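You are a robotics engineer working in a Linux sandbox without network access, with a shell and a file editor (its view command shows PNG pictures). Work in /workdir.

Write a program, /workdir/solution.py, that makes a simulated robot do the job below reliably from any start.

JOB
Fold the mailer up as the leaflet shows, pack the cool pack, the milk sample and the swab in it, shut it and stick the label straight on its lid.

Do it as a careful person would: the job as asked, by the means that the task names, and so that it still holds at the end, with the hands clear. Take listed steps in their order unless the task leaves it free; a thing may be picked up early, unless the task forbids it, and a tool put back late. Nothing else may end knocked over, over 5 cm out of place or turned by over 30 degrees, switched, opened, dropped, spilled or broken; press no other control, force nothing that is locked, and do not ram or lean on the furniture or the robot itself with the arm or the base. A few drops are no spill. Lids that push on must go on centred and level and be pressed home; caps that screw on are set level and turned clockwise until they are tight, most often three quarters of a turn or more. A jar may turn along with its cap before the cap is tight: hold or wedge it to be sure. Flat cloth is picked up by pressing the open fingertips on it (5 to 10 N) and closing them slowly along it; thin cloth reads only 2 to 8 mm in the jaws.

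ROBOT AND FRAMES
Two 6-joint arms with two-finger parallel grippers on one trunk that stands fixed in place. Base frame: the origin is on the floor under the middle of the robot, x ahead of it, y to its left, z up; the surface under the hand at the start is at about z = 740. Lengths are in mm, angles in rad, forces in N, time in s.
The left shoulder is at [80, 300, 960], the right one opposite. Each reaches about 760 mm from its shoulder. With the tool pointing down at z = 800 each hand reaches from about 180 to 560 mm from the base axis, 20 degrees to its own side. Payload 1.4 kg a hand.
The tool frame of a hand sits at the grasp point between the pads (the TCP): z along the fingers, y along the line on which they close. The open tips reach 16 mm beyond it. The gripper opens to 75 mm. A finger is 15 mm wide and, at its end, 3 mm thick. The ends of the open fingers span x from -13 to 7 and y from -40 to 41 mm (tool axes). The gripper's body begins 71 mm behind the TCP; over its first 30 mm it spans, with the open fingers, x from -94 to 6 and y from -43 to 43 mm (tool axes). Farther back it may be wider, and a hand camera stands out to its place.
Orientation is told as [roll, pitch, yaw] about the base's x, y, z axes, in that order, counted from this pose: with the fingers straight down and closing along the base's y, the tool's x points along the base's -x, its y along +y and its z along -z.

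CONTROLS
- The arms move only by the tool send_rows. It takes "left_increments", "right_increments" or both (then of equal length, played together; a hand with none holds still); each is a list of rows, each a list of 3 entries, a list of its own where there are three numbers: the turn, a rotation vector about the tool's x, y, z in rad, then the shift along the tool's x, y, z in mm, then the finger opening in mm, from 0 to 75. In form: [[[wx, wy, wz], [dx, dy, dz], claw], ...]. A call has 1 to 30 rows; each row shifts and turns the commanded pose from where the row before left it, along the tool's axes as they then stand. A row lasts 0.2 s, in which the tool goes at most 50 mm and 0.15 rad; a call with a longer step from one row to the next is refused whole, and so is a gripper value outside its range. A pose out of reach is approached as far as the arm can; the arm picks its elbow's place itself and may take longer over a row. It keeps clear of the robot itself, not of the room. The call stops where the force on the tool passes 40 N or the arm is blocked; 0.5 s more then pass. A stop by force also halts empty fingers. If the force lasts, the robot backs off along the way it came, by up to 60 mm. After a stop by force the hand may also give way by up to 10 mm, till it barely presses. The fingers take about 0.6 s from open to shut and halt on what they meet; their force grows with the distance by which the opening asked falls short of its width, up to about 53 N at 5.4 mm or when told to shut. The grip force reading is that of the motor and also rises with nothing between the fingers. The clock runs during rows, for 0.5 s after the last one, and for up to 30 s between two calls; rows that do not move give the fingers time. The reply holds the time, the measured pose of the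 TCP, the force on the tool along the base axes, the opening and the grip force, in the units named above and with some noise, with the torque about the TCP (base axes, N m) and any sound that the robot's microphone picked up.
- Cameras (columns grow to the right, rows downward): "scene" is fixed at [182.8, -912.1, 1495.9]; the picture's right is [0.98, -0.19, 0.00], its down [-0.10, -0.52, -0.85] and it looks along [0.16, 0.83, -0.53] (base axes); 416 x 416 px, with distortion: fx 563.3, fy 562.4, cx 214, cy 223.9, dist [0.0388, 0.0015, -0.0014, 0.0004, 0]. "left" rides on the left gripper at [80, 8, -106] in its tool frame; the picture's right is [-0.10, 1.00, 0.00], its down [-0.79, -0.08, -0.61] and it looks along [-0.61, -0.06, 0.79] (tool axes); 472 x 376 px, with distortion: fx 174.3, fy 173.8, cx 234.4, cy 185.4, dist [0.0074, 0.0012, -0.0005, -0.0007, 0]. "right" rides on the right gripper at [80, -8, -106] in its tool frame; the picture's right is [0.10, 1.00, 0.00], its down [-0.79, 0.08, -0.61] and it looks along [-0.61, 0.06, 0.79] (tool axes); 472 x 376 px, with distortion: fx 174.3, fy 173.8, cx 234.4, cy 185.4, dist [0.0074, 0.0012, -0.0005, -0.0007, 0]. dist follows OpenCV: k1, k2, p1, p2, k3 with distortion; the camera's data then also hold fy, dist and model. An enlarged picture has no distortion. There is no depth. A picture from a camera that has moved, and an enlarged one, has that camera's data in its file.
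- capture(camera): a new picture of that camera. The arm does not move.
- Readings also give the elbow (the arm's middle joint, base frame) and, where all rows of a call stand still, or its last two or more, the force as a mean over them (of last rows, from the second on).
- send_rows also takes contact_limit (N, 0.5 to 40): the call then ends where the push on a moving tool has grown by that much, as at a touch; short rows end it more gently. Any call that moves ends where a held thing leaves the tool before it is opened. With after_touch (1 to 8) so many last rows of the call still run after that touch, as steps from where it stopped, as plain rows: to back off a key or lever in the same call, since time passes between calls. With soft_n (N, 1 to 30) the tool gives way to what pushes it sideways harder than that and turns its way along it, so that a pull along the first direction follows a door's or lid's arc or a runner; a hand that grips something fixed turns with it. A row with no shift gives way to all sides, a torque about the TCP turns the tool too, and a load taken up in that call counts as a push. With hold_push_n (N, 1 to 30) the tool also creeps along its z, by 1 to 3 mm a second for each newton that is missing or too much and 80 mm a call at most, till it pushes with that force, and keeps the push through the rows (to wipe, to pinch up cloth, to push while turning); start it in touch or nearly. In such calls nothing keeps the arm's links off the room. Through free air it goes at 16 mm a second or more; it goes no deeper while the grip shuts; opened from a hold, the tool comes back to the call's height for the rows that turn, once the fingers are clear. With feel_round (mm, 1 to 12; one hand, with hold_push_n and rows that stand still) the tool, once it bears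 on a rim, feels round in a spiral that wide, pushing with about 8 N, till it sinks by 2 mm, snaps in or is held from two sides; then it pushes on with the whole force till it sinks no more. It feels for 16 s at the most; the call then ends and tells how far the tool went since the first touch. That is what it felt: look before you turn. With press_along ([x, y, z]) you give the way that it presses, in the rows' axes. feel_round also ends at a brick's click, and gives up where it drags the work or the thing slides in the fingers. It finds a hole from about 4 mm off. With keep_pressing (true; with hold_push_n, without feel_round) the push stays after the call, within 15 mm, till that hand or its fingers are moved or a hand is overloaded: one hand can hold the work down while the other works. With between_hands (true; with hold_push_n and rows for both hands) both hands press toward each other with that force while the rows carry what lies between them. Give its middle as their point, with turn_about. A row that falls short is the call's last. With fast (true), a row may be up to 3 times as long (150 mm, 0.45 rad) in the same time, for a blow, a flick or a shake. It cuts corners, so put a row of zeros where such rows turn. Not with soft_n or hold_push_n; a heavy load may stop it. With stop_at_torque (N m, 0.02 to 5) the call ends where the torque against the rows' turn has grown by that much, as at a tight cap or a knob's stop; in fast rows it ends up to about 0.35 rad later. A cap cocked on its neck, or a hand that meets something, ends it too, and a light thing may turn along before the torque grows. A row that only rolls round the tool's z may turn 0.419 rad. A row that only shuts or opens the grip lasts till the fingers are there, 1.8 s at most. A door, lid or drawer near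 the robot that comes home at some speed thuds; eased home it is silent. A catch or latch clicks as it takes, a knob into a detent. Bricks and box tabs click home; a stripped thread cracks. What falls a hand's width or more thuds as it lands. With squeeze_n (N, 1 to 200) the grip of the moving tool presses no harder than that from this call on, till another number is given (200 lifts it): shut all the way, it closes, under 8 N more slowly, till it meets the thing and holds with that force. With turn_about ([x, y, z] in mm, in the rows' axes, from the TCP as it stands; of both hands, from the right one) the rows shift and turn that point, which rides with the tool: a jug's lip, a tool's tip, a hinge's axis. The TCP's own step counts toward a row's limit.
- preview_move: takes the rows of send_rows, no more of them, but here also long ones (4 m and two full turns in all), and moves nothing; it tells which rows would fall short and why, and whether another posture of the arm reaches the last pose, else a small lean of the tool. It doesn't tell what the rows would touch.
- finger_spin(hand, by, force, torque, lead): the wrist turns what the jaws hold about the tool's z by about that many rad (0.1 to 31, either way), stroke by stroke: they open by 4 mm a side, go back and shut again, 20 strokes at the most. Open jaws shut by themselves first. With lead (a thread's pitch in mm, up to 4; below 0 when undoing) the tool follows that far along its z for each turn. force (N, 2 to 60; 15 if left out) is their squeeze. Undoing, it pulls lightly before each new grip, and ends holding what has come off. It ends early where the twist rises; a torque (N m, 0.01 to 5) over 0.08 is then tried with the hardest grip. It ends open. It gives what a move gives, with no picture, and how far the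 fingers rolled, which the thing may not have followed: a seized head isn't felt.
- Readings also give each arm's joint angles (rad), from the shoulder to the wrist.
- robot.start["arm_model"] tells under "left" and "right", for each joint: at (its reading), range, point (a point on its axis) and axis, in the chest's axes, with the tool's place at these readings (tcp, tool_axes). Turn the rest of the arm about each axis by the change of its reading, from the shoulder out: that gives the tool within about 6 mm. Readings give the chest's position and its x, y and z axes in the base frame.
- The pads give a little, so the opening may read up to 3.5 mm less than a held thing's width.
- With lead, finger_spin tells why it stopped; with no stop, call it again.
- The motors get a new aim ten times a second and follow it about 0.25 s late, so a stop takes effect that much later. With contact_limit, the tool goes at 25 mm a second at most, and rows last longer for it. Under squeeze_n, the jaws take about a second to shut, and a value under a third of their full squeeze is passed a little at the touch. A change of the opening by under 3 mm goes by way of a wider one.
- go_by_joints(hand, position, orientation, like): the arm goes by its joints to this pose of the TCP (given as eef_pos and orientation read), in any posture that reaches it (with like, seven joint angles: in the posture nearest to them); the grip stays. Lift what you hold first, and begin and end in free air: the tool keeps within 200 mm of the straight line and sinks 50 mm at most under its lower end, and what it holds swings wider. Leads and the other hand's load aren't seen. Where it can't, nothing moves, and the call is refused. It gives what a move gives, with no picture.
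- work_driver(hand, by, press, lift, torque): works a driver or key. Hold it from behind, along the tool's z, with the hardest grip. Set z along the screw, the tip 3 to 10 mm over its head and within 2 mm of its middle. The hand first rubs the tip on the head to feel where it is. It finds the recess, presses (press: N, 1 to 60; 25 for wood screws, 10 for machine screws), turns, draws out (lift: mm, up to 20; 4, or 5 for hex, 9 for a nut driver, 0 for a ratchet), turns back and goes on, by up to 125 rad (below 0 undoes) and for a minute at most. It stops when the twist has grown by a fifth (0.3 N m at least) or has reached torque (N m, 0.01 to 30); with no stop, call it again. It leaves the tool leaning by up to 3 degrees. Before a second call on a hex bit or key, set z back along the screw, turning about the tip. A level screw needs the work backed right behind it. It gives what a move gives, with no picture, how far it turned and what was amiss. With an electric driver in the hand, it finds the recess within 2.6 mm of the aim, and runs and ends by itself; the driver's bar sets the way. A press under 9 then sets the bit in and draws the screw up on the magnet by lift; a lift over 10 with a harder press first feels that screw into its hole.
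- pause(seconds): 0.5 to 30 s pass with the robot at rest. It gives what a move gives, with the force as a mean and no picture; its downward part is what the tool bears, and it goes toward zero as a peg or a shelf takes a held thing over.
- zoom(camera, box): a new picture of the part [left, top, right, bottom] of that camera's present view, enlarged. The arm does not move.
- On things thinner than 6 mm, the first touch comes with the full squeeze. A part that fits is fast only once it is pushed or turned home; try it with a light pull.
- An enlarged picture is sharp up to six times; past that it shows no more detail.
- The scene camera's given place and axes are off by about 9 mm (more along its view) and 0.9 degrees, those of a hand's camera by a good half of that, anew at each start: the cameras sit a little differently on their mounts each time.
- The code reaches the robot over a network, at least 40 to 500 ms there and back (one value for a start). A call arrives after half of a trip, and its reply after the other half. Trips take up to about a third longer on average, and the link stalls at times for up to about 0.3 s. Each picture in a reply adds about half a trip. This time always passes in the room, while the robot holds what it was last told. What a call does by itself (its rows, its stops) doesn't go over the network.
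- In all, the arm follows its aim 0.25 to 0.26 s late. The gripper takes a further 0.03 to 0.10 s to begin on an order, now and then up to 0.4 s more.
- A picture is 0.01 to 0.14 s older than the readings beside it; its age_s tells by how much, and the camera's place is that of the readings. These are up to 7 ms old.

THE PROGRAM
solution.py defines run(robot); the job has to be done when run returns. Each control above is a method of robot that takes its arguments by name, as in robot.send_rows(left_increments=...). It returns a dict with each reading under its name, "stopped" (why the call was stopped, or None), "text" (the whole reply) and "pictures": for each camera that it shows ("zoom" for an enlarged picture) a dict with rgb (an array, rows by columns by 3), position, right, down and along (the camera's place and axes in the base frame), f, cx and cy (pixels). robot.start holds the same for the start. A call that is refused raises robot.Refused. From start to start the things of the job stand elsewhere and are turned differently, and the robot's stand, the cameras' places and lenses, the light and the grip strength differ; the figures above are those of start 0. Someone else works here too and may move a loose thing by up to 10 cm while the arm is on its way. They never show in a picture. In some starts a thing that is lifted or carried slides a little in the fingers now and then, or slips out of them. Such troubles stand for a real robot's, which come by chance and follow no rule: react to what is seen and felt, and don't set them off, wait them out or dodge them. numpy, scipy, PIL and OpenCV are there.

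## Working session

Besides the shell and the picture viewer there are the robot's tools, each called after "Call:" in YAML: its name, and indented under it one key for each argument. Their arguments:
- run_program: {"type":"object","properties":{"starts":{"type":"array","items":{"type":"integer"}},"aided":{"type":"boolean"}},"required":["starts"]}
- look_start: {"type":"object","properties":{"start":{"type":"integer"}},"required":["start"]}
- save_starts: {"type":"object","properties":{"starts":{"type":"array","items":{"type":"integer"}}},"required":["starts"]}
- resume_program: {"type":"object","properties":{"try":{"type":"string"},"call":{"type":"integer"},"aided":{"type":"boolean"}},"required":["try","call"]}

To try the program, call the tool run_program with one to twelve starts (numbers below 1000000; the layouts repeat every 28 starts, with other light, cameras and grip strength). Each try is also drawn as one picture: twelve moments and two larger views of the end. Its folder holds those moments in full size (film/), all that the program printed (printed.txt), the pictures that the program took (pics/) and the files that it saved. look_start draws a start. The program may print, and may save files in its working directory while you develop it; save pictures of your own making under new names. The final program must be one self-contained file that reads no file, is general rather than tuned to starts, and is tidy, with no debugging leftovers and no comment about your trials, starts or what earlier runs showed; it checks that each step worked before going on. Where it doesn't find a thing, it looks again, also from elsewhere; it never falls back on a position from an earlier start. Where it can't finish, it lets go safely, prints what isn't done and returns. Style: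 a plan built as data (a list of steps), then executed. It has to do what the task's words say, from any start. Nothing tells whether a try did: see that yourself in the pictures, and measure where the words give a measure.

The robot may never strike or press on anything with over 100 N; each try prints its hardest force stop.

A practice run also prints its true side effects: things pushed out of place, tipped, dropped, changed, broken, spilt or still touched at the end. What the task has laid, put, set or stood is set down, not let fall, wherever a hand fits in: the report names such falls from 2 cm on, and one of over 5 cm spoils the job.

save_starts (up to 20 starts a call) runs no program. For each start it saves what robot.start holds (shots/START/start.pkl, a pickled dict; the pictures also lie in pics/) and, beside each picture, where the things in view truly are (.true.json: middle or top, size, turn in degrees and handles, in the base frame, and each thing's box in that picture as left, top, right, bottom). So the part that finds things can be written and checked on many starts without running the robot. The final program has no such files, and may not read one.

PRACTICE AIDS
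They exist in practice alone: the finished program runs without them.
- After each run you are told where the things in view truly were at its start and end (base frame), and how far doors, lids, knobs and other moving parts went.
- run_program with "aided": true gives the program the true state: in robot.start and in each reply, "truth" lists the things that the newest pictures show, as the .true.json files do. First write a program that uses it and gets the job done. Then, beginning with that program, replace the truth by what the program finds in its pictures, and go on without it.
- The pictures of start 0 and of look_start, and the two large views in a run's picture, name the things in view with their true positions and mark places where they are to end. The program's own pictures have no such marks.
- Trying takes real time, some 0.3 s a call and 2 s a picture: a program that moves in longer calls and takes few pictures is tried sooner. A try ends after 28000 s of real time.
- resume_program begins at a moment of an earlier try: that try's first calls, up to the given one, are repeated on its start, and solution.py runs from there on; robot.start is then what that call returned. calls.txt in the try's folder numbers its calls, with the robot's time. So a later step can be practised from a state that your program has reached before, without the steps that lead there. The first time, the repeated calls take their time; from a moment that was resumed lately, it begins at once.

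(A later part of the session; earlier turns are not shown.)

```bash
cd /workdir; cat tmp/dryA.txt; for d in runs/094*; do echo "== $d"; grep -h "TROUBLE\|CRASH\|BAD\|GAVE\|END" $d/brief.txt | cut -c1-230; done
```

```text
== 2 e 100 (289,-56,-49) g27 #2C cool g29 #2C swab #2S(269,39,-17) #2S(410,135,15) g28 #2C swab #4S(340,135,5) #13S(320,120,5) g13 #13C milk #13M(360,90,-5) g19 #14C milk #14M(360,90,-5) g6 g4 g31 #17C swab g8 #22S(380,0,20)
    FAIL #22 NoRoute: the right hand can't reach [ 191. -497.  844.] @ command < <genexpr> < route < travel < travel < stick_label < <module> cpu 103
== 13 e 150 (344,-38,-37) g40 #2C cool g36 #2C milk g40 #2C swab #2S(321,77,0) #2S(370,135,20) #7S(320,15,0) #13M(370,15,0) #14M(370,15,0) g9 g4 g40 #17C swab g6 #22S(380,0,20) #22M(380,0,20) cpu 72
== 14 e 250 (424,53,36) g40 #4C cool #4S(370,15,0) #13M(370,15,0) #14M(370,15,0) g9 g4 g7 cpu 62
== 15 e 250 (333,-85,0) g40 #2C cool g40 #2C milk g40 #2C swab #2S(390,15,0) #13M(390,15,0) #14M(390,15,0) g9 g4 g7 cpu 59
== 16 e 300 (431,68,-34) g40 #2C cool #2S(440,15,0) #13S(380,15,0) #13M(380,15,0) #14M(380,15,0) g9 g4 g5 cpu 66
== 19 e 200 (331,-69,-13) g35 #2C cool g40 #2C milk g40 #2C swab #2S(370,15,0) #13M(370,15,0) #14M(370,15,0) g9 g4 g7 cpu 60
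== 20 e 200 (322,-101,0) g40 #2C cool g40 #2C milk g34 #2C swab #2S(370,15,0) #13M(370,15,0) #14M(370,15,0) g9 g4 g7 cpu 64
== 22 e 250 (349,-42,3) g40 #2C cool g33 #2C swab #2S(390,15,0) #13M(390,15,0) #14M(390,15,0) g9 g4 g7 cpu 68
== 23 e 250 (414,66,-28) g40 #2C milk #2S(390,15,0) #9S(370,30,0) #13M(370,30,0) #14M(370,30,0) g9 g4 g7 cpu 59
== 24 e 150 (286,-107,-16) g40 #2C cool g38 #2C milk g40 #2C swab #2S(370,135,20) #7S(320,15,0) #13M(370,15,0) #14M(370,15,0) g9 g4 g40 #17C swab g6 cpu 64
== 25 e 250 (430,83,-22) g40 #2C cool #2S(390,15,0) #9S(370,45,0) #12S(340,0,0) #13M(350,15,0) #14M(350,15,0) g13 g4 g7 cpu 69
== 26 e 150 (396,40,-63) g40 #2C cool g38 #2C milk g40 #2C swab #2S(336,48,-30) #2S(318,106,3) #2S(370,135,20) #7S(320,15,0) #13M(370,15,0) #14M(370,15,0) g9 g4 g40 #17C swab g6 cpu 69
== 27 e 150 (273,-5,-22) g40 #2C cool g38 #2C milk g26 #2C swab #2S(370,135,20) #7S(320,15,0) #13M(370,15,0) #14M(370,15,0) g9 g4 g33 #17C swab g6 #22S(380,0,20) #22M(380,0,20) cpu 74
== runs/094_start143
  417 look  (3.3,-4.4,1.6) drift26 ro=80 rt=7 ri=14 | err lbe-15 ro-28 rt+20 BAD
END cpu90 floor=0 front=86 back=84 lid=98 tuck=80 lfe=90 lbe=90 lw=93 lo=90 lt=85 li=94 rfe=90 rbe=90 rw=94 ro=90 rt=86 ri=94 cool(-4.9,-31.9,-179.3) milk(-8.7,38.3,76.7) swab(-1.3,-22.6,-40.3) labe(-3.2,-16.5,-0.3)
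== runs/094_start144
  TROUBLE 253 sol.Trouble: a move ended early (stopped in row 20 (right hand): the force on the tool passed its limit at 54 N (the readings are from after the stop); the commanded pose is now the measured one) @ play:688 < move:66
  TROUBLE 264 sol.Trouble: a move ended early (stopped in row 25 (right hand): the arm was blocked; the commanded pose is now the measured one) @ play:688 < move:666 < move:67 < travel:778 < travel:1152 < go_to_any:1165 < box_view
  TROUBLE 273 sol.Trouble: a move ended early (stopped in row 26 (right hand): the arm was blocked; the commanded pose is now the measured one) @ play:688 < move:666 < move:67 < travel:778 < travel:1152 < go_to_any:1165 < box_view
  TROUBLE 1315 sol.NoRoute: the right hand has nowhere to go @ go_to_any:1166 < box_views:1318 < look:1330 < perform:2138
GAVE UP
END cpu442 floor=0 front=0 back=-0 lid=0 tuck=-0 lfe=-0 lbe=0 lw=0 lo=-0 lt=0 li=0 rfe=0 rbe=0 rw=0 ro=0 rt=1 ri=0 cool(105.4,273.7,147.0) milk(326.5,135.1,-166.0) swab(238.1,217.4,112.0) labe(-85.2,-341.7,-73.0)
== runs/094_start145
  457 look  (1.3,-0.2,-0.0) drift2 ro=0 rt=3 ri=17 | err rt+12 ri-10 BAD
  TROUBLE 484 sol.Trouble: a move ended early (stopped in row 6 (right hand): the force on the tool passed its limit at 56 N (the readings are from after the stop); the commanded pose is now the measured one) @ play:688 < move:666
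  495 look UNSURE (30.8,-75.5,15.4) drift82 ro=41 rt=46 ri=16 | err front+6 lfe+4 lbe-14 ro+49 rt+44 ri+74 BAD
  501 look UNSURE (30.8,-75.5,15.4) drift82 ro=41 rt=46 ri=16 | err front+6 lfe+4 lbe-14 ro+49 rt+44 ri+74 BAD
  TROUBLE 501 sol.Trouble: the mailer isn't as it should be @ look:1333 < perform:2138
  507 look UNSURE (30.8,-75.5,15.4) drift82 ro=41 rt=46 ri=16 | err front+6 lfe+4 lbe-14 ro+49 rt+44 ri+74 BAD
  513 look UNSURE (30.8,-75.5,15.4) drift82 ro=41 rt=46 ri=16 | err front+6 lfe+4 lbe-14 ro+49 rt+44 ri+74 BAD
  TROUBLE 513 sol.Trouble: the mailer isn't as it should be @ look:1333 < perform:2138
  519 look UNSURE (30.8,-75.5,15.4) drift82 ro=41 rt=46 ri=16 | err front+6 lfe+4 lbe-14 ro+49 rt+44 ri+74 BAD
  525 look UNSURE (30.8,-75.5,15.4) drift82 ro=41 rt=46 ri=16 | err front+6 lfe+4 lbe-14 ro+49 rt+44 ri+74 BAD
  TROUBLE 525 sol.Trouble: the mailer isn't as it should be @ look:1333 < perform:2138
GAVE UP
END cpu71 floor=0 front=77 back=89 lid=-1 tuck=-0 lfe=82 lbe=89 lw=0 lo=1 lt=2 li=15 rfe=94 rbe=89 rw=0 ro=41 rt=46 ri=16 cool(58.3,312.4,-172.1) milk(-154.5,281.3,-22.1) swab(77.4,185.8,-178.1) labe(120.9,-480.6,-15.1)
== runs/094_start146
  385 look  (0.7,-1.2,-0.1) drift1 ro=0 rt=-1 ri=17 | err rt+11 ri-13 BAD
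  439 look  (-1.8,5.9,-0.1) drift21 ro=88 rt=54 ri=42 | err front-4 lbe+7 rw-27 ro-44 rt-11 BAD
END cpu97 floor=0 front=85 back=84 lid=98 tuck=80 lfe=90 lbe=90 lw=92 lo=90 lt=85 li=94 rfe=90 rbe=90 rw=95 ro=90 rt=86 ri=93 cool(2.7,-23.8,1.1) milk(-7.2,39.8,-156.9) swab(3.8,-16.8,137.1) labe(0.8,-12.8,0.1)
== runs/094_start148
  403 look  (1.5,-13.8,1.4) drift22 ro=81 rt=16 ri=6 | err lbe-12 ro-18 BAD
  TROUBLE 414 sol.Trouble: a move ended early (stopped in row 5 (right hand): the force on the tool passed its limit at 48 N (the readings are from after the stop); the commanded pose is now the measured one) @ play:688 < move:666
  425 look UNSURE (-19.2,-31.1,4.2) drift37 ro=52 rt=50 ri=6 | err lbe-14 ro+38 rt+40 ri+84 BAD
  431 look UNSURE (-19.2,-31.1,4.2) drift37 ro=52 rt=50 ri=6 | err lbe-14 ro+38 rt+40 ri+84 BAD
  TROUBLE 431 sol.Trouble: the mailer isn't as it should be @ look:1333 < perform:2138
  437 look UNSURE (-19.2,-31.1,4.2) drift37 ro=52 rt=50 ri=6 | err lbe-14 ro+38 rt+40 ri+84 BAD
  443 look UNSURE (-19.2,-31.1,4.2) drift37 ro=52 rt=50 ri=6 | err lbe-14 ro+38 rt+40 ri+84 BAD
  TROUBLE 443 sol.Trouble: the mailer isn't as it should be @ look:1333 < perform:2138
  449 look UNSURE (-19.2,-31.1,4.2) drift37 ro=52 rt=50 ri=6 | err lbe-14 ro+38 rt+40 ri+84 BAD
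  455 look UNSURE (-19.2,-31.1,4.2) drift37 ro=52 rt=50 ri=6 | err lbe-14 ro+38 rt+40 ri+84 BAD
  TROUBLE 455 sol.Trouble: the mailer isn't as it should be @ look:1333 < perform:2138
GAVE UP
END cpu64 floor=0 front=86 back=87 lid=0 tuck=0 lfe=88 lbe=89 lw=0 lo=0 lt=-0 li=18 rfe=92 rbe=87 rw=-1 ro=52 rt=50 ri=6 cool(-48.9,269.7,-139.0) milk(114.0,191.4,131.0) swab(204.6,243.2,90.0) labe(111.1,-412.8,-6.0)
== runs/094_start149
  TROUBLE 214 sol.Trouble: a move ended early (out of reach) @ play:688 < move:666 < move:67 < both:1388 < prise:1471 < lift_front:1763 < perform:2141
  TROUBLE 243 sol.Trouble: a move ended early (out of reach) @ play:688 < move:666 < move:67 < both:1388 < prise:1471 < lift_front:1763 < perform:2141
  473 look  (6.0,-5.8,4.1) drift25 ro=81 rt=7 ri=16 | err lbe-15 ro-28 rt+23 BAD
  539 look  (1.1,4.9,-0.1) drift6 lo=90 lt=85 li=94 | err lfe-5 lbe+10 BAD
END cpu119 floor=0 front=86 back=84 lid=98 tuck=81 lfe=90 lbe=90 lw=90 lo=90 lt=85 li=94 rfe=90 rbe=90 rw=94 ro=90 rt=89 ri=90 cool(0.7,-25.0,179.8) milk(-1.7,44.0,16.8) swab(-0.8,-14.1,-43.2) labe(-3.0,-11.2,-0.2)
== runs/094_start154
  401 look  (1.0,0.9,-0.5) drift2 lo=0 lt=3 li=16 | err front-7 lt+12 li-10 BAD
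  450 look  (7.6,-10.7,5.3) drift24 ro=79 rt=7 ri=16 | err front-5 lbe-12 lt+12 li-10 ro-25 rt+23 BAD
  465 look  (3.1,-14.9,0.6) drift26 ro=78 rt=7 ri=16 | err lbe-18 lt+12 li-10 ro-16 ri-9 BAD
  TROUBLE 468 sol.NoRoute: the right hand can't reach [ 299. -130.  751.] @ command:297 < move:664 < move:67 < go:1385 < stand_strip:1890 < close_side:1945 < perform:2141
  476 look  (0.2,0.4,-0.4) drift13 ro=49 rt=6 ri=16 | err back+44 lbe-11 lt+11 li-10 rt+30 ri-22 BAD
  529 look UNSURE (20.3,-8.6,12.3) drift22 back=43 | err back+45 lbe-14 lt+11 li-10 rw+5 rt+28 ri-25 BAD
  TROUBLE 534 sol.NoRoute: the right hand can't reach [ 277. -149.  751.] @ command:297 < move:664 < move:67 < go:1385 < stand_strip:1890 < close_side:1945 < perform:2141
  542 look  (0.1,1.1,-0.4) drift2 ro=46 rt=5 ri=15 | err lbe-11 lt+11 li-10 rt+32 ri-23 BAD
  644 look  (-2.6,4.2,-0.4) drift8 lo=90 lt=85 li=95 | err tuck+6 lfe-6 lbe+9 rbe-7 BAD
END cpu114 floor=0 front=86 back=84 lid=98 tuck=80 lfe=90 lbe=90 lw=93 lo=90 lt=85 li=95 rfe=90 rbe=90 rw=94 ro=90 rt=86 ri=94 cool(4.6,-28.4,-178.7) milk(-5.9,40.4,-54.7) swab(-0.6,-17.5,-43.7) labe(7.3,-11.3,0.3)
== runs/094_start158
  339 look UNSURE (-25.2,41.3,-29.1) drift48  | err rfe-4 BAD
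  360 look UNSURE (-36.7,53.5,-38.1) drift65  | err  BAD
  TROUBLE 374 sol.Trouble: a move ended early (stopped in row 10 (right hand): the force on the tool passed its limit at 46 N (the readings are from after the stop); the commanded pose is now the measured one) @ play:688 < move:66
  626 look  (2.3,-2.2,2.6) drift22 ro=82 rt=7 ri=19 | err lbe-15 ro-29 rt+20 ri-9 BAD
  TROUBLE 629 sol.NoRoute: the right hand can't reach [ 303. -112.  755.] @ command:297 < move:664 < move:67 < go:1385 < stand_strip:1890 < close_side:1945 < perform:2141
  637 look  (-1.0,0.8,-0.2) drift5 ro=50 rt=6 ri=19 | err back+45 lbe-13 rt+31 ri-23 BAD
  660 look UNSURE (20.0,-10.6,13.5) drift23 back=44 | err back+44 lbe-16 rt+31 ri-24 BAD
  TROUBLE 665 sol.NoRoute: the right hand can't reach [ 283. -136.  750.] @ command:297 < move:664 < move:67 < go:1385 < stand_strip:1890 < close_side:1945 < perform:2141
  673 look  (-1.4,0.5,-0.2) drift2 ro=47 rt=6 ri=18 | err lbe-12 lw+4 rt+33 ri-23 BAD
  742 look  (-2.3,3.4,-0.2) drift8 lo=90 lt=89 li=90 | err lfe-5 lbe+9 rfe+6 BAD
END cpu158 floor=0 front=85 back=84 lid=98 tuck=81 lfe=90 lbe=90 lw=92 lo=90 lt=89 li=90 rfe=90 rbe=90 rw=97 ro=90 rt=90 ri=89 cool(1.9,-26.0,0.9) milk(-1.1,39.0,-34.1) swab(-0.2,-16.0,-42.1) labe(0.7,-14.0,-0.1)
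== runs/094_start159
  459 look  (2.1,-13.7,0.3) drift25 ro=79 rt=15 ri=9 | err lbe-14 ro-17 BAD
  TROUBLE 462 sol.NoRoute: the right hand can't reach [ 308. -129.  758.] @ command:297 < move:664 < move:67 < go:1385 < stand_strip:1890 < close_side:1945 < perform:2141
  470 look  (1.1,0.1,0.2) drift14 ro=49 rt=14 ri=9 | err back+43 lbe-13 rw+4 rt+23 ri-20 BAD
  493 look UNSURE (20.7,-9.5,12.8) drift23 back=45 | err back+43 lbe-15 rw+4 rt+23 ri-20 BAD
  TROUBLE 498 sol.NoRoute: the right hand can't reach [ 278. -145.  750.] @ command:297 < move:664 < move:67 < go:1385 < stand_strip:1890 < close_side:1945 < perform:2141
END cpu118 floor=0 front=85 back=85 lid=98 tuck=81 lfe=90 lbe=90 lw=94 lo=90 lt=92 li=87 rfe=90 rbe=90 rw=94 ro=90 rt=93 ri=87 cool(1.3,-30.5,0.6) milk(-1.4,39.5,-95.4) swab(-0.8,-17.5,139.6) labe(3.2,-17.5,0.6)
== runs/094_start161
  TROUBLE 61 sol.Trouble: the fingertips don't stand out @ find_fingertips:1070 < sight_fingertips:1243 < calibrate_arms:1259 < calibrate_arms:92 < perform:2141
  TROUBLE 236 sol.Trouble: the front still lies on the table @ check_raised:1757 < lift_front:1764 < perform:2141
  TROUBLE 421 sol.Trouble: a move ended early (stopped in row 3 (right hand): the force on the tool passed its limit at 40 N (the readings are from after the stop); the commanded pose is now the measured one) @ play:688 < move:666
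  449 look  (0.4,-0.6,0.1) drift1 lo=0 lt=-0 li=17 | err front-6 lt+13 li-13 BAD
  TROUBLE 522 sol.Trouble: a move ended early (stopped in row 6 (right hand): the force on the tool passed its limit at 49 N (the readings are from after the stop); the commanded pose is now the measured one) @ play:688 < move:666
  533 look UNSURE (23.3,-73.8,10.9) drift77 ro=43 rt=47 ri=12 | err lfe+4 lbe-13 lt+13 li-13 ro+47 rt+43 ri+78 BAD
  539 look UNSURE (23.3,-73.8,10.9) drift77 ro=43 rt=47 ri=12 | err lfe+4 lbe-13 lt+13 li-13 ro+47 rt+43 ri+78 BAD
  TROUBLE 539 sol.Trouble: the mailer isn't as it should be @ look:1333 < perform:2138
  545 look UNSURE (23.3,-73.8,10.9) drift77 ro=43 rt=47 ri=12 | err lfe+4 lbe-13 lt+13 li-13 ro+47 rt+43 ri+78 BAD
  551 look UNSURE (23.3,-73.8,10.9) drift77 ro=43 rt=47 ri=12 | err lfe+4 lbe-13 lt+13 li-13 ro+47 rt+43 ri+78 BAD
  TROUBLE 551 sol.Trouble: the mailer isn't as it should be @ look:1333 < perform:2138
  557 look UNSURE (23.3,-73.8,10.9) drift77 ro=43 rt=47 ri=12 | err lfe+4 lbe-13 lt+13 li-13 ro+47 rt+43 ri+78 BAD
  563 look UNSURE (23.3,-73.8,10.9) drift77 ro=43 rt=47 ri=12 | err lfe+4 lbe-13 lt+13 li-13 ro+47 rt+43 ri+78 BAD
  TROUBLE 563 sol.Trouble: the mailer isn't as it should be @ look:1333 < perform:2138
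GAVE UP
END cpu71 floor=0 front=80 back=89 lid=0 tuck=-0 lfe=81 lbe=88 lw=0 lo=0 lt=0 li=16 rfe=91 rbe=89 rw=-1 ro=43 rt=47 ri=12 cool(193.6,197.3,-65.6) milk(-76.4,201.1,-110.6) swab(40.6,248.1,11.4) labe(281.8,-443.9,45.4)
== runs/094_start162
  362 look  (0.0,-0.6,0.2) drift2 lo=0 lt=-0 li=16 | err front-6 lt+12 li-12 BAD
  380 look  (0.1,-0.9,0.1) drift1 ro=0 rt=2 ri=14 | err front-6 lt+12 li-12 rt+13 ri-11 BAD
  410 look  (2.0,-15.5,0.6) drift27 ro=80 rt=5 ri=16 | err lbe-15 lw+4 lt+12 li-12 ro-18 BAD
  425 look  (3.2,-11.8,0.6) drift31 ro=77 rt=5 ri=16 | err lbe-23 lw+5 lt+12 li-12 ro-16 BAD
  TROUBLE 428 sol.NoRoute: the right hand can't reach [ 311. -108.  758.] @ command:297 < move:664 < move:67 < go:1385 < stand_strip:1890 < close_side:1945 < perform:2141
  436 look  (-1.7,-2.0,-0.0) drift13 ro=50 rt=4 ri=16 | err back+45 lid+4 lbe-13 lw+5 lt+11 li-12 rt+30 ri-23 BAD
  459 look UNSURE (19.3,-10.5,12.3) drift22 back=43 | err back+45 lid+4 lbe-14 lw+5 lt+11 li-12 rt+31 ri-23 BAD
  TROUBLE 464 sol.NoRoute: the right hand can't reach [ 288. -132.  750.] @ command:297 < move:664 < move:67 < go:1385 < stand_strip:1890 < close_side:1945 < perform:2141
  472 look  (-0.4,-0.3,0.2) drift2 ro=47 rt=4 ri=16 | err lbe-14 lw+5 lt+11 li-12 rt+31 ri-22 BAD
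  795 look UNSURE (37.6,1.1,1.9) drift38 lid=45 tuck=81 | err lid+10 tuck-31 lfe-8 lbe+7 rt+9 BAD
  TROUBLE 801 sol.Trouble: the lid stands at only 49 degrees @ check:1748 < shut_lid:2083 < perform:2141
  TROUBLE 838 sol.Trouble: the lid stands at only 78 degrees @ check:1748 < shut_lid:2083 < perform:2141
  TROUBLE 871 sol.Trouble: the lid stands at only 67 degrees @ check:1748 < shut_lid:2083 < perform:2141
  TROUBLE 909 sol.Trouble: the tuck stands at only 37 degrees @ check:1748 < fold_tuck:2021 < shut_lid:2080 < perform:2141
GAVE UP
END cpu132 floor=0 front=85 back=84 lid=-5 tuck=35 lfe=90 lbe=90 lw=95 lo=90 lt=87 li=92 rfe=90 rbe=90 rw=90 ro=90 rt=86 ri=94 cool(8.5,-27.6,179.0) milk(14.1,35.8,-142.0) swab(16.9,-16.1,132.0) labe(58.8,-433.5,-33.0)
== runs/094_start163
  TROUBLE 57 sol.Trouble: the left camera has seen too little of the blank @ calibrate_arms:1258 < calibrate_arms:92 < perform:2141
  270 look  (0.3,0.0,-0.2) drift1 front=88 lfe=-19 rfe=-19 | err front+13 rfe-4 BAD
  TROUBLE 286 sol.Trouble: the left front ear stands at only 3 degrees @ check:1748 < fold_front_ear:1788 < perform:2141
  494 look  (2.5,-5.7,2.1) drift22 ro=85 rt=5 ri=16 | err front-5 lbe-13 rw+4 ro-30 rt+16 BAD
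  546 look  (-2.4,3.7,0.5) drift7 lo=90 lt=81 li=99 | err lfe-6 lbe+9 li-8 BAD
END cpu102 floor=0 front=86 back=84 lid=98 tuck=80 lfe=90 lbe=90 lw=92 lo=90 lt=81 li=98 rfe=90 rbe=90 rw=93 ro=90 rt=85 ri=95 cool(-4.7,-23.6,-0.4) milk(-0.5,41.5,71.6) swab(-4.9,-11.6,-43.4) labe(0.1,-10.5,0.6)
```

```bash
cd /workdir; for s in 145 148 159 143; do echo "== $s"; awk '/## 13 raise/,/## 14 roll|GAVE/' runs/094_start$s/log.txt | grep -v "^ pv" | head -24 | cut -c1-170; done
```

```text
== 145
## 13 raise the back wall and roll the right side over its ears @ 457
460 pinch r[95 -88 37]e[0 -1 -0]g2.2 | rbe=88
461 swing_back r[57 -88 53]e[-2 -1 0]g2.2 | M(-8,-0,1) back=40 rbe=90
464 pinch l[59 88 54]e[-0 1 1]g2.0 | M(-8,-0,0) 
465 shift_held l[117 74 55]e[-2 2 2]g2.0 r[105 -103 53]e[-5 0 1]g2.2 | M(43,-9,-3) lbe=91
466 release r[38 -85 97]e[-0 2 -0]g24.0 | M(-12,3,-1) 
467 swing_back l[28 87 42]e[6 -1 5]d14g2.0 | back=86 lid=-6
468 hold_back l[27 95 39]e[3 -2 2]d41g2.0 | lbe=77
470 travel r[0 -186 152]e[0 -1 2]g24.0 | M(2,-1,-0) lid=-1
## 471 look (1.8,2.0,0.0) drift2 back=86 | err rt+12 ri-11 
475 stand_strip r[-8 -124 82]e[-0 -0 -1] | M(-3,-1,-2) ro=63 rt=9 ri=25
476 stand_strip r[-9 -194 27]e[-1 2 1] | M(-3,-1,-2) ro=30 rt=4 ri=19
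477 stand_strip r[-13 -102 39]e[-5 -1 -4]g15.9 | M(-8,18,-9) ro=68 lbe=88
478 stand_strip r[-9 -95 72]e[-1 2 -1]g16.2 | M(-9,19,-9) ro=79
479 stand_strip r[-11 -88 61]e[-3 3 0]g24.6 | M(-9,19,-10) ro=90
480 hold_back l[29 101 42]e[10 4 6]g2.0 | M(-10,19,-9) 
481 roll_strip r[-8 -76 58]e[0 11 10]d36g18.0 | M(-9,22,-9) rbe=112 rt=86 rfe=105
 !! ['stopped in row 4 (right hand): the force on the tool passed its limit at 51 N (the readings are from after the stop); the commanded pose is now the measured one']
483 roll_strip r[7 -65 61]e[0 0 0]g26.3 | t1 M(0,34,-7) rbe=102 rt=84 lbe=90 ri=16 rfe=98
 !! ['stopped in row 6 (right hand): the force on the tool passed its limit at 56 N (the readings are from after the stop); the commanded pose is now the measured one']
484 lock_strip r[12 -62 62]e[0 0 0]g21.5 | t1 M(4,36,-6) rbe=96 rt=97 ri=21 rfe=95
## TROUBLE 484 sol.Trouble: a move ended early (stopped in row 6 (right hand): the force on the tool passed its limit at 56 N (the readings are from after the stop); the 
485 let_go r[13 -67 61]e[0 -4 -1]g37.3 | t1 M(4,38,-6) 
486 lift_off r[10 -65 123]e[-2 -3 -9]g37.4 | t1 M(2,34,-7) back=89 rbe=89 rt=55 ri=19
== 148
## 13 raise the back wall and roll the right side over its ears @ 349
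## 349 slide to (370.0,15.0,0.0)
352 press l[2 107 3]e[2 1 2] | 
355 press r[1 -109 1]e[1 -3 -1] | 
356 slide l[-32 115 3]e[-0 1 1] r[-47 -101 0]e[2 -4 -1] | M(-38,7,-3) 
## 364 look (0.7,-0.7,0.0) drift4 | err ri+10 
367 pinch r[96 -88 38]e[0 -0 0]g2.0 | rbe=90
368 swing_back r[59 -89 52]e[0 -2 -1]g2.0 | back=45
371 pinch l[58 87 56]e[-0 -1 3]g1.8 | lbe=90
372 shift_held l[62 114 56]e[-2 -4 3]g1.8 r[59 -61 52]e[-1 -4 -0]g2.0 | M(1,25,-1) 
373 release r[29 -89 88]e[1 -1 -1]g24.0 | M(-1,-5,1) rbe=87
374 swing_back l[22 86 39]e[-1 -2 1]g1.8 | M(4,-5,2) lbe=88 back=90
375 hold_back l[21 95 37]e[-3 -2 -1]d33g1.8 | M(4,-4,1) lbe=74
## 378 look (-0.4,2.2,0.5) drift6 back=90 | err rt-8 ri+9 
382 stand_strip r[-8 -126 81]e[-0 -2 -1] | t1 M(-2,-1,-2) ri=10 rt=23 ro=58
383 stand_strip r[-8 -195 27]e[-0 0 1] | t1 M(-2,-1,-2) ri=6 rt=15 ro=28
384 stand_strip r[-11 -103 39]e[-3 -2 -4]g15.6 | M(-8,11,-7) ro=72 lbe=82
385 stand_strip r[-9 -97 72]e[-1 0 -1]g16.0 | M(-9,13,-8) ro=78 rbe=89
386 stand_strip r[-12 -92 58]e[-4 -1 -2]g23.8 | M(-10,14,-8) rt=17 ro=86
387 hold_back l[26 102 40]e[1 1 2]g1.9 | M(-9,14,-9) 
388 roll_strip r[-23 -103 32]e[-15 -15 -17]g17.8 | M(-11,15,-10) rt=14 ro=68 lbe=84
390 roll_strip r[-13 -111 9]e[-5 -25 -2]d20g10.2 | M(-6,30,-10) ri=9 rt=24 ro=79 lbe=88
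391 lock_strip r[-16 -103 20]e[-8 -17 -6]d19g21.0 | t2 M(-7,26,-11) ri=8 rt=19 ro=84 lo=2
392 lock_strip r[-15 -106 2]e[-7 -19 -5]d14g15.9 | M(-8,30,-10) 
== 159
## 13 raise the back wall and roll the right side over its ears @ 429
432 pinch r[95 -88 37]e[-1 -0 -0]g2.1 | M(-1,-2,1) rbe=90
433 swing_back r[56 -88 50]e[-3 -1 -3]g2.1 | M(-3,-2,0) back=45
436 pinch l[59 86 55]e[0 -1 2]g2.0 | M(-4,-2,1) lbe=90
437 release r[28 -89 89]e[-0 -1 -0]g24.3 | M(-4,-2,1) rbe=87
438 swing_back l[25 86 41]e[2 -1 3]g2.0 | M(1,-2,-1) back=90
439 hold_back l[25 96 39]e[1 -1 1]d35g2.0 | M(2,-3,-0) lbe=76
## 442 look (0.9,2.1,-0.0) drift3 back=91 | err 
446 stand_strip r[-8 -125 82]e[0 -1 0] | M(-2,-1,-2) ro=60 rt=22 ri=14 lbe=78
447 stand_strip r[-10 -194 26]e[-2 1 0] | M(-3,-1,-2) ro=28 rt=14 ri=9
448 stand_strip r[-13 -104 38]e[-5 -2 -4]g15.7 | M(-8,14,-8) ro=72 rbe=89 lbe=86
449 stand_strip r[-11 -96 74]e[-3 1 0]g15.7 | M(-8,16,-8) ro=78
450 stand_strip r[-11 -90 60]e[-3 1 -0]g24.1 | M(-9,16,-8) ro=87 rt=17 rw=-2
451 hold_back l[28 102 43]e[5 2 3]g1.9 | M(-9,16,-8) 
452 roll_strip r[-23 -100 33]e[-15 -13 -15]g18.3 | M(-9,16,-9) ro=70 rt=13
454 roll_strip r[-19 -101 8]e[-11 -14 -3]d12g8.8 | M(-11,20,-10) ro=90 rt=20 rbe=91 ri=11 lbe=88
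455 lock_strip r[-11 -90 75]e[-3 -4 -1]g22.2 | M(-13,21,-11) ro=85 rt=14 rbe=89 ri=8
456 lift_off r[-10 -90 110]e[-2 -4 -1]g22.2 | M(-13,21,-12) ro=79 rt=15
458 travel r[-1 -184 150]e[-1 1 0]g22.2 | M(-14,21,-12) back=88
## 459 look (2.1,-13.7,0.3) drift25 ro=79 rt=15 ri=9 | err lbe-14 ro-17 BAD
460 hold_back l[18 101 39]e[2 3 1]d36g2.1 | M(-3,13,-1) back=90 lbe=90
462 stand_strip r[-9 -234 19]e[-1 -1 1] | M(-3,13,-1) 
## TROUBLE 462 sol.NoRoute: the right hand can't reach [308 -129 758] @ command:297 < move:664 < move:67 < go:1385 < stand_strip:1890 < close_side:1945 < perform:2141
463 release r[-10 -252 74]e[-1 -0 -0] | M(-3,13,-1) 
== 143
## 13 raise the back wall and roll the right side over its ears @ 387
390 pinch r[95 -89 39]e[-1 -1 2]g2.1 | 
391 swing_back r[57 -88 52]e[-1 -1 -1]g2.1 | back=46
394 pinch l[58 86 53]e[-0 -1 1]g1.8 | rbe=90
395 release r[29 -89 89]e[0 -1 -0]g24.0 | rbe=88
396 swing_back l[22 86 38]e[-1 -2 0]g2.0 | lbe=91 back=91
397 hold_back l[20 95 35]e[-4 -2 -2]d32g2.0 | t1 M(-2,-2,-0) lbe=77
## 400 look (1.1,1.6,-0.1) drift2 back=91 | err front-4 
404 stand_strip r[-8 -127 82]e[0 -3 0] | t1 M(-3,-1,-1) ro=61 rt=11 ri=20
405 stand_strip r[-7 -196 26]e[1 -0 1] | t1 M(-2,-1,-1) ro=28 rt=6 ri=14
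406 stand_strip r[-11 -104 40]e[-3 -3 -2]g16.0 | M(-8,14,-7) ro=70 lbe=85
407 stand_strip r[-10 -98 74]e[-2 -1 0]g16.1 | M(-8,17,-7) ro=77
408 stand_strip r[-13 -92 59]e[-5 -1 -2]g24.0 | M(-9,17,-7) ro=86 rw=-3
409 hold_back l[27 103 41]e[1 3 0]g2.0 | M(-9,17,-7) 
410 roll_strip r[-28 -100 32]e[-20 -13 -17]g17.7 | M(-12,18,-9) ro=66 lbe=87
412 roll_strip r[-19 -97 8]e[-11 -11 -3]g8.4 | M(-13,23,-11) ro=90 rt=12 ri=19 rbe=90 lbe=89
413 lock_strip r[-10 -91 74]e[-2 -5 -2]g21.7 | t1 M(-14,20,-11) ro=85 rt=7 ri=13
414 lift_off r[-9 -90 109]e[-1 -4 -2]g21.7 | t1 M(-15,20,-12) ro=80 rbe=88
416 travel r[1 -187 151]e[1 -2 1]g21.7 | t1 M(-16,20,-12) back=87
## 417 look (3.3,-4.4,1.6) drift26 ro=80 rt=7 ri=14 | err lbe-15 ro-28 rt+20 BAD
418 hold_back l[18 91 35]e[-3 -0 -3]d33g2.0 | t1 M(-4,4,-2) back=91
421 stand_strip r[-10 -103 42]e[-2 -2 -1]g15.7 | t1 M(-5,5,-2) lbe=91
422 stand_strip r[-8 -97 76]e[-0 1 2]g15.7 | t1 M(-5,7,-2) ro=84
423 stand_strip r[-9 -89 65]e[-1 2 5]g24.1 | M(-5,7,-3) ro=90 rt=17 ri=23 rbe=90
```

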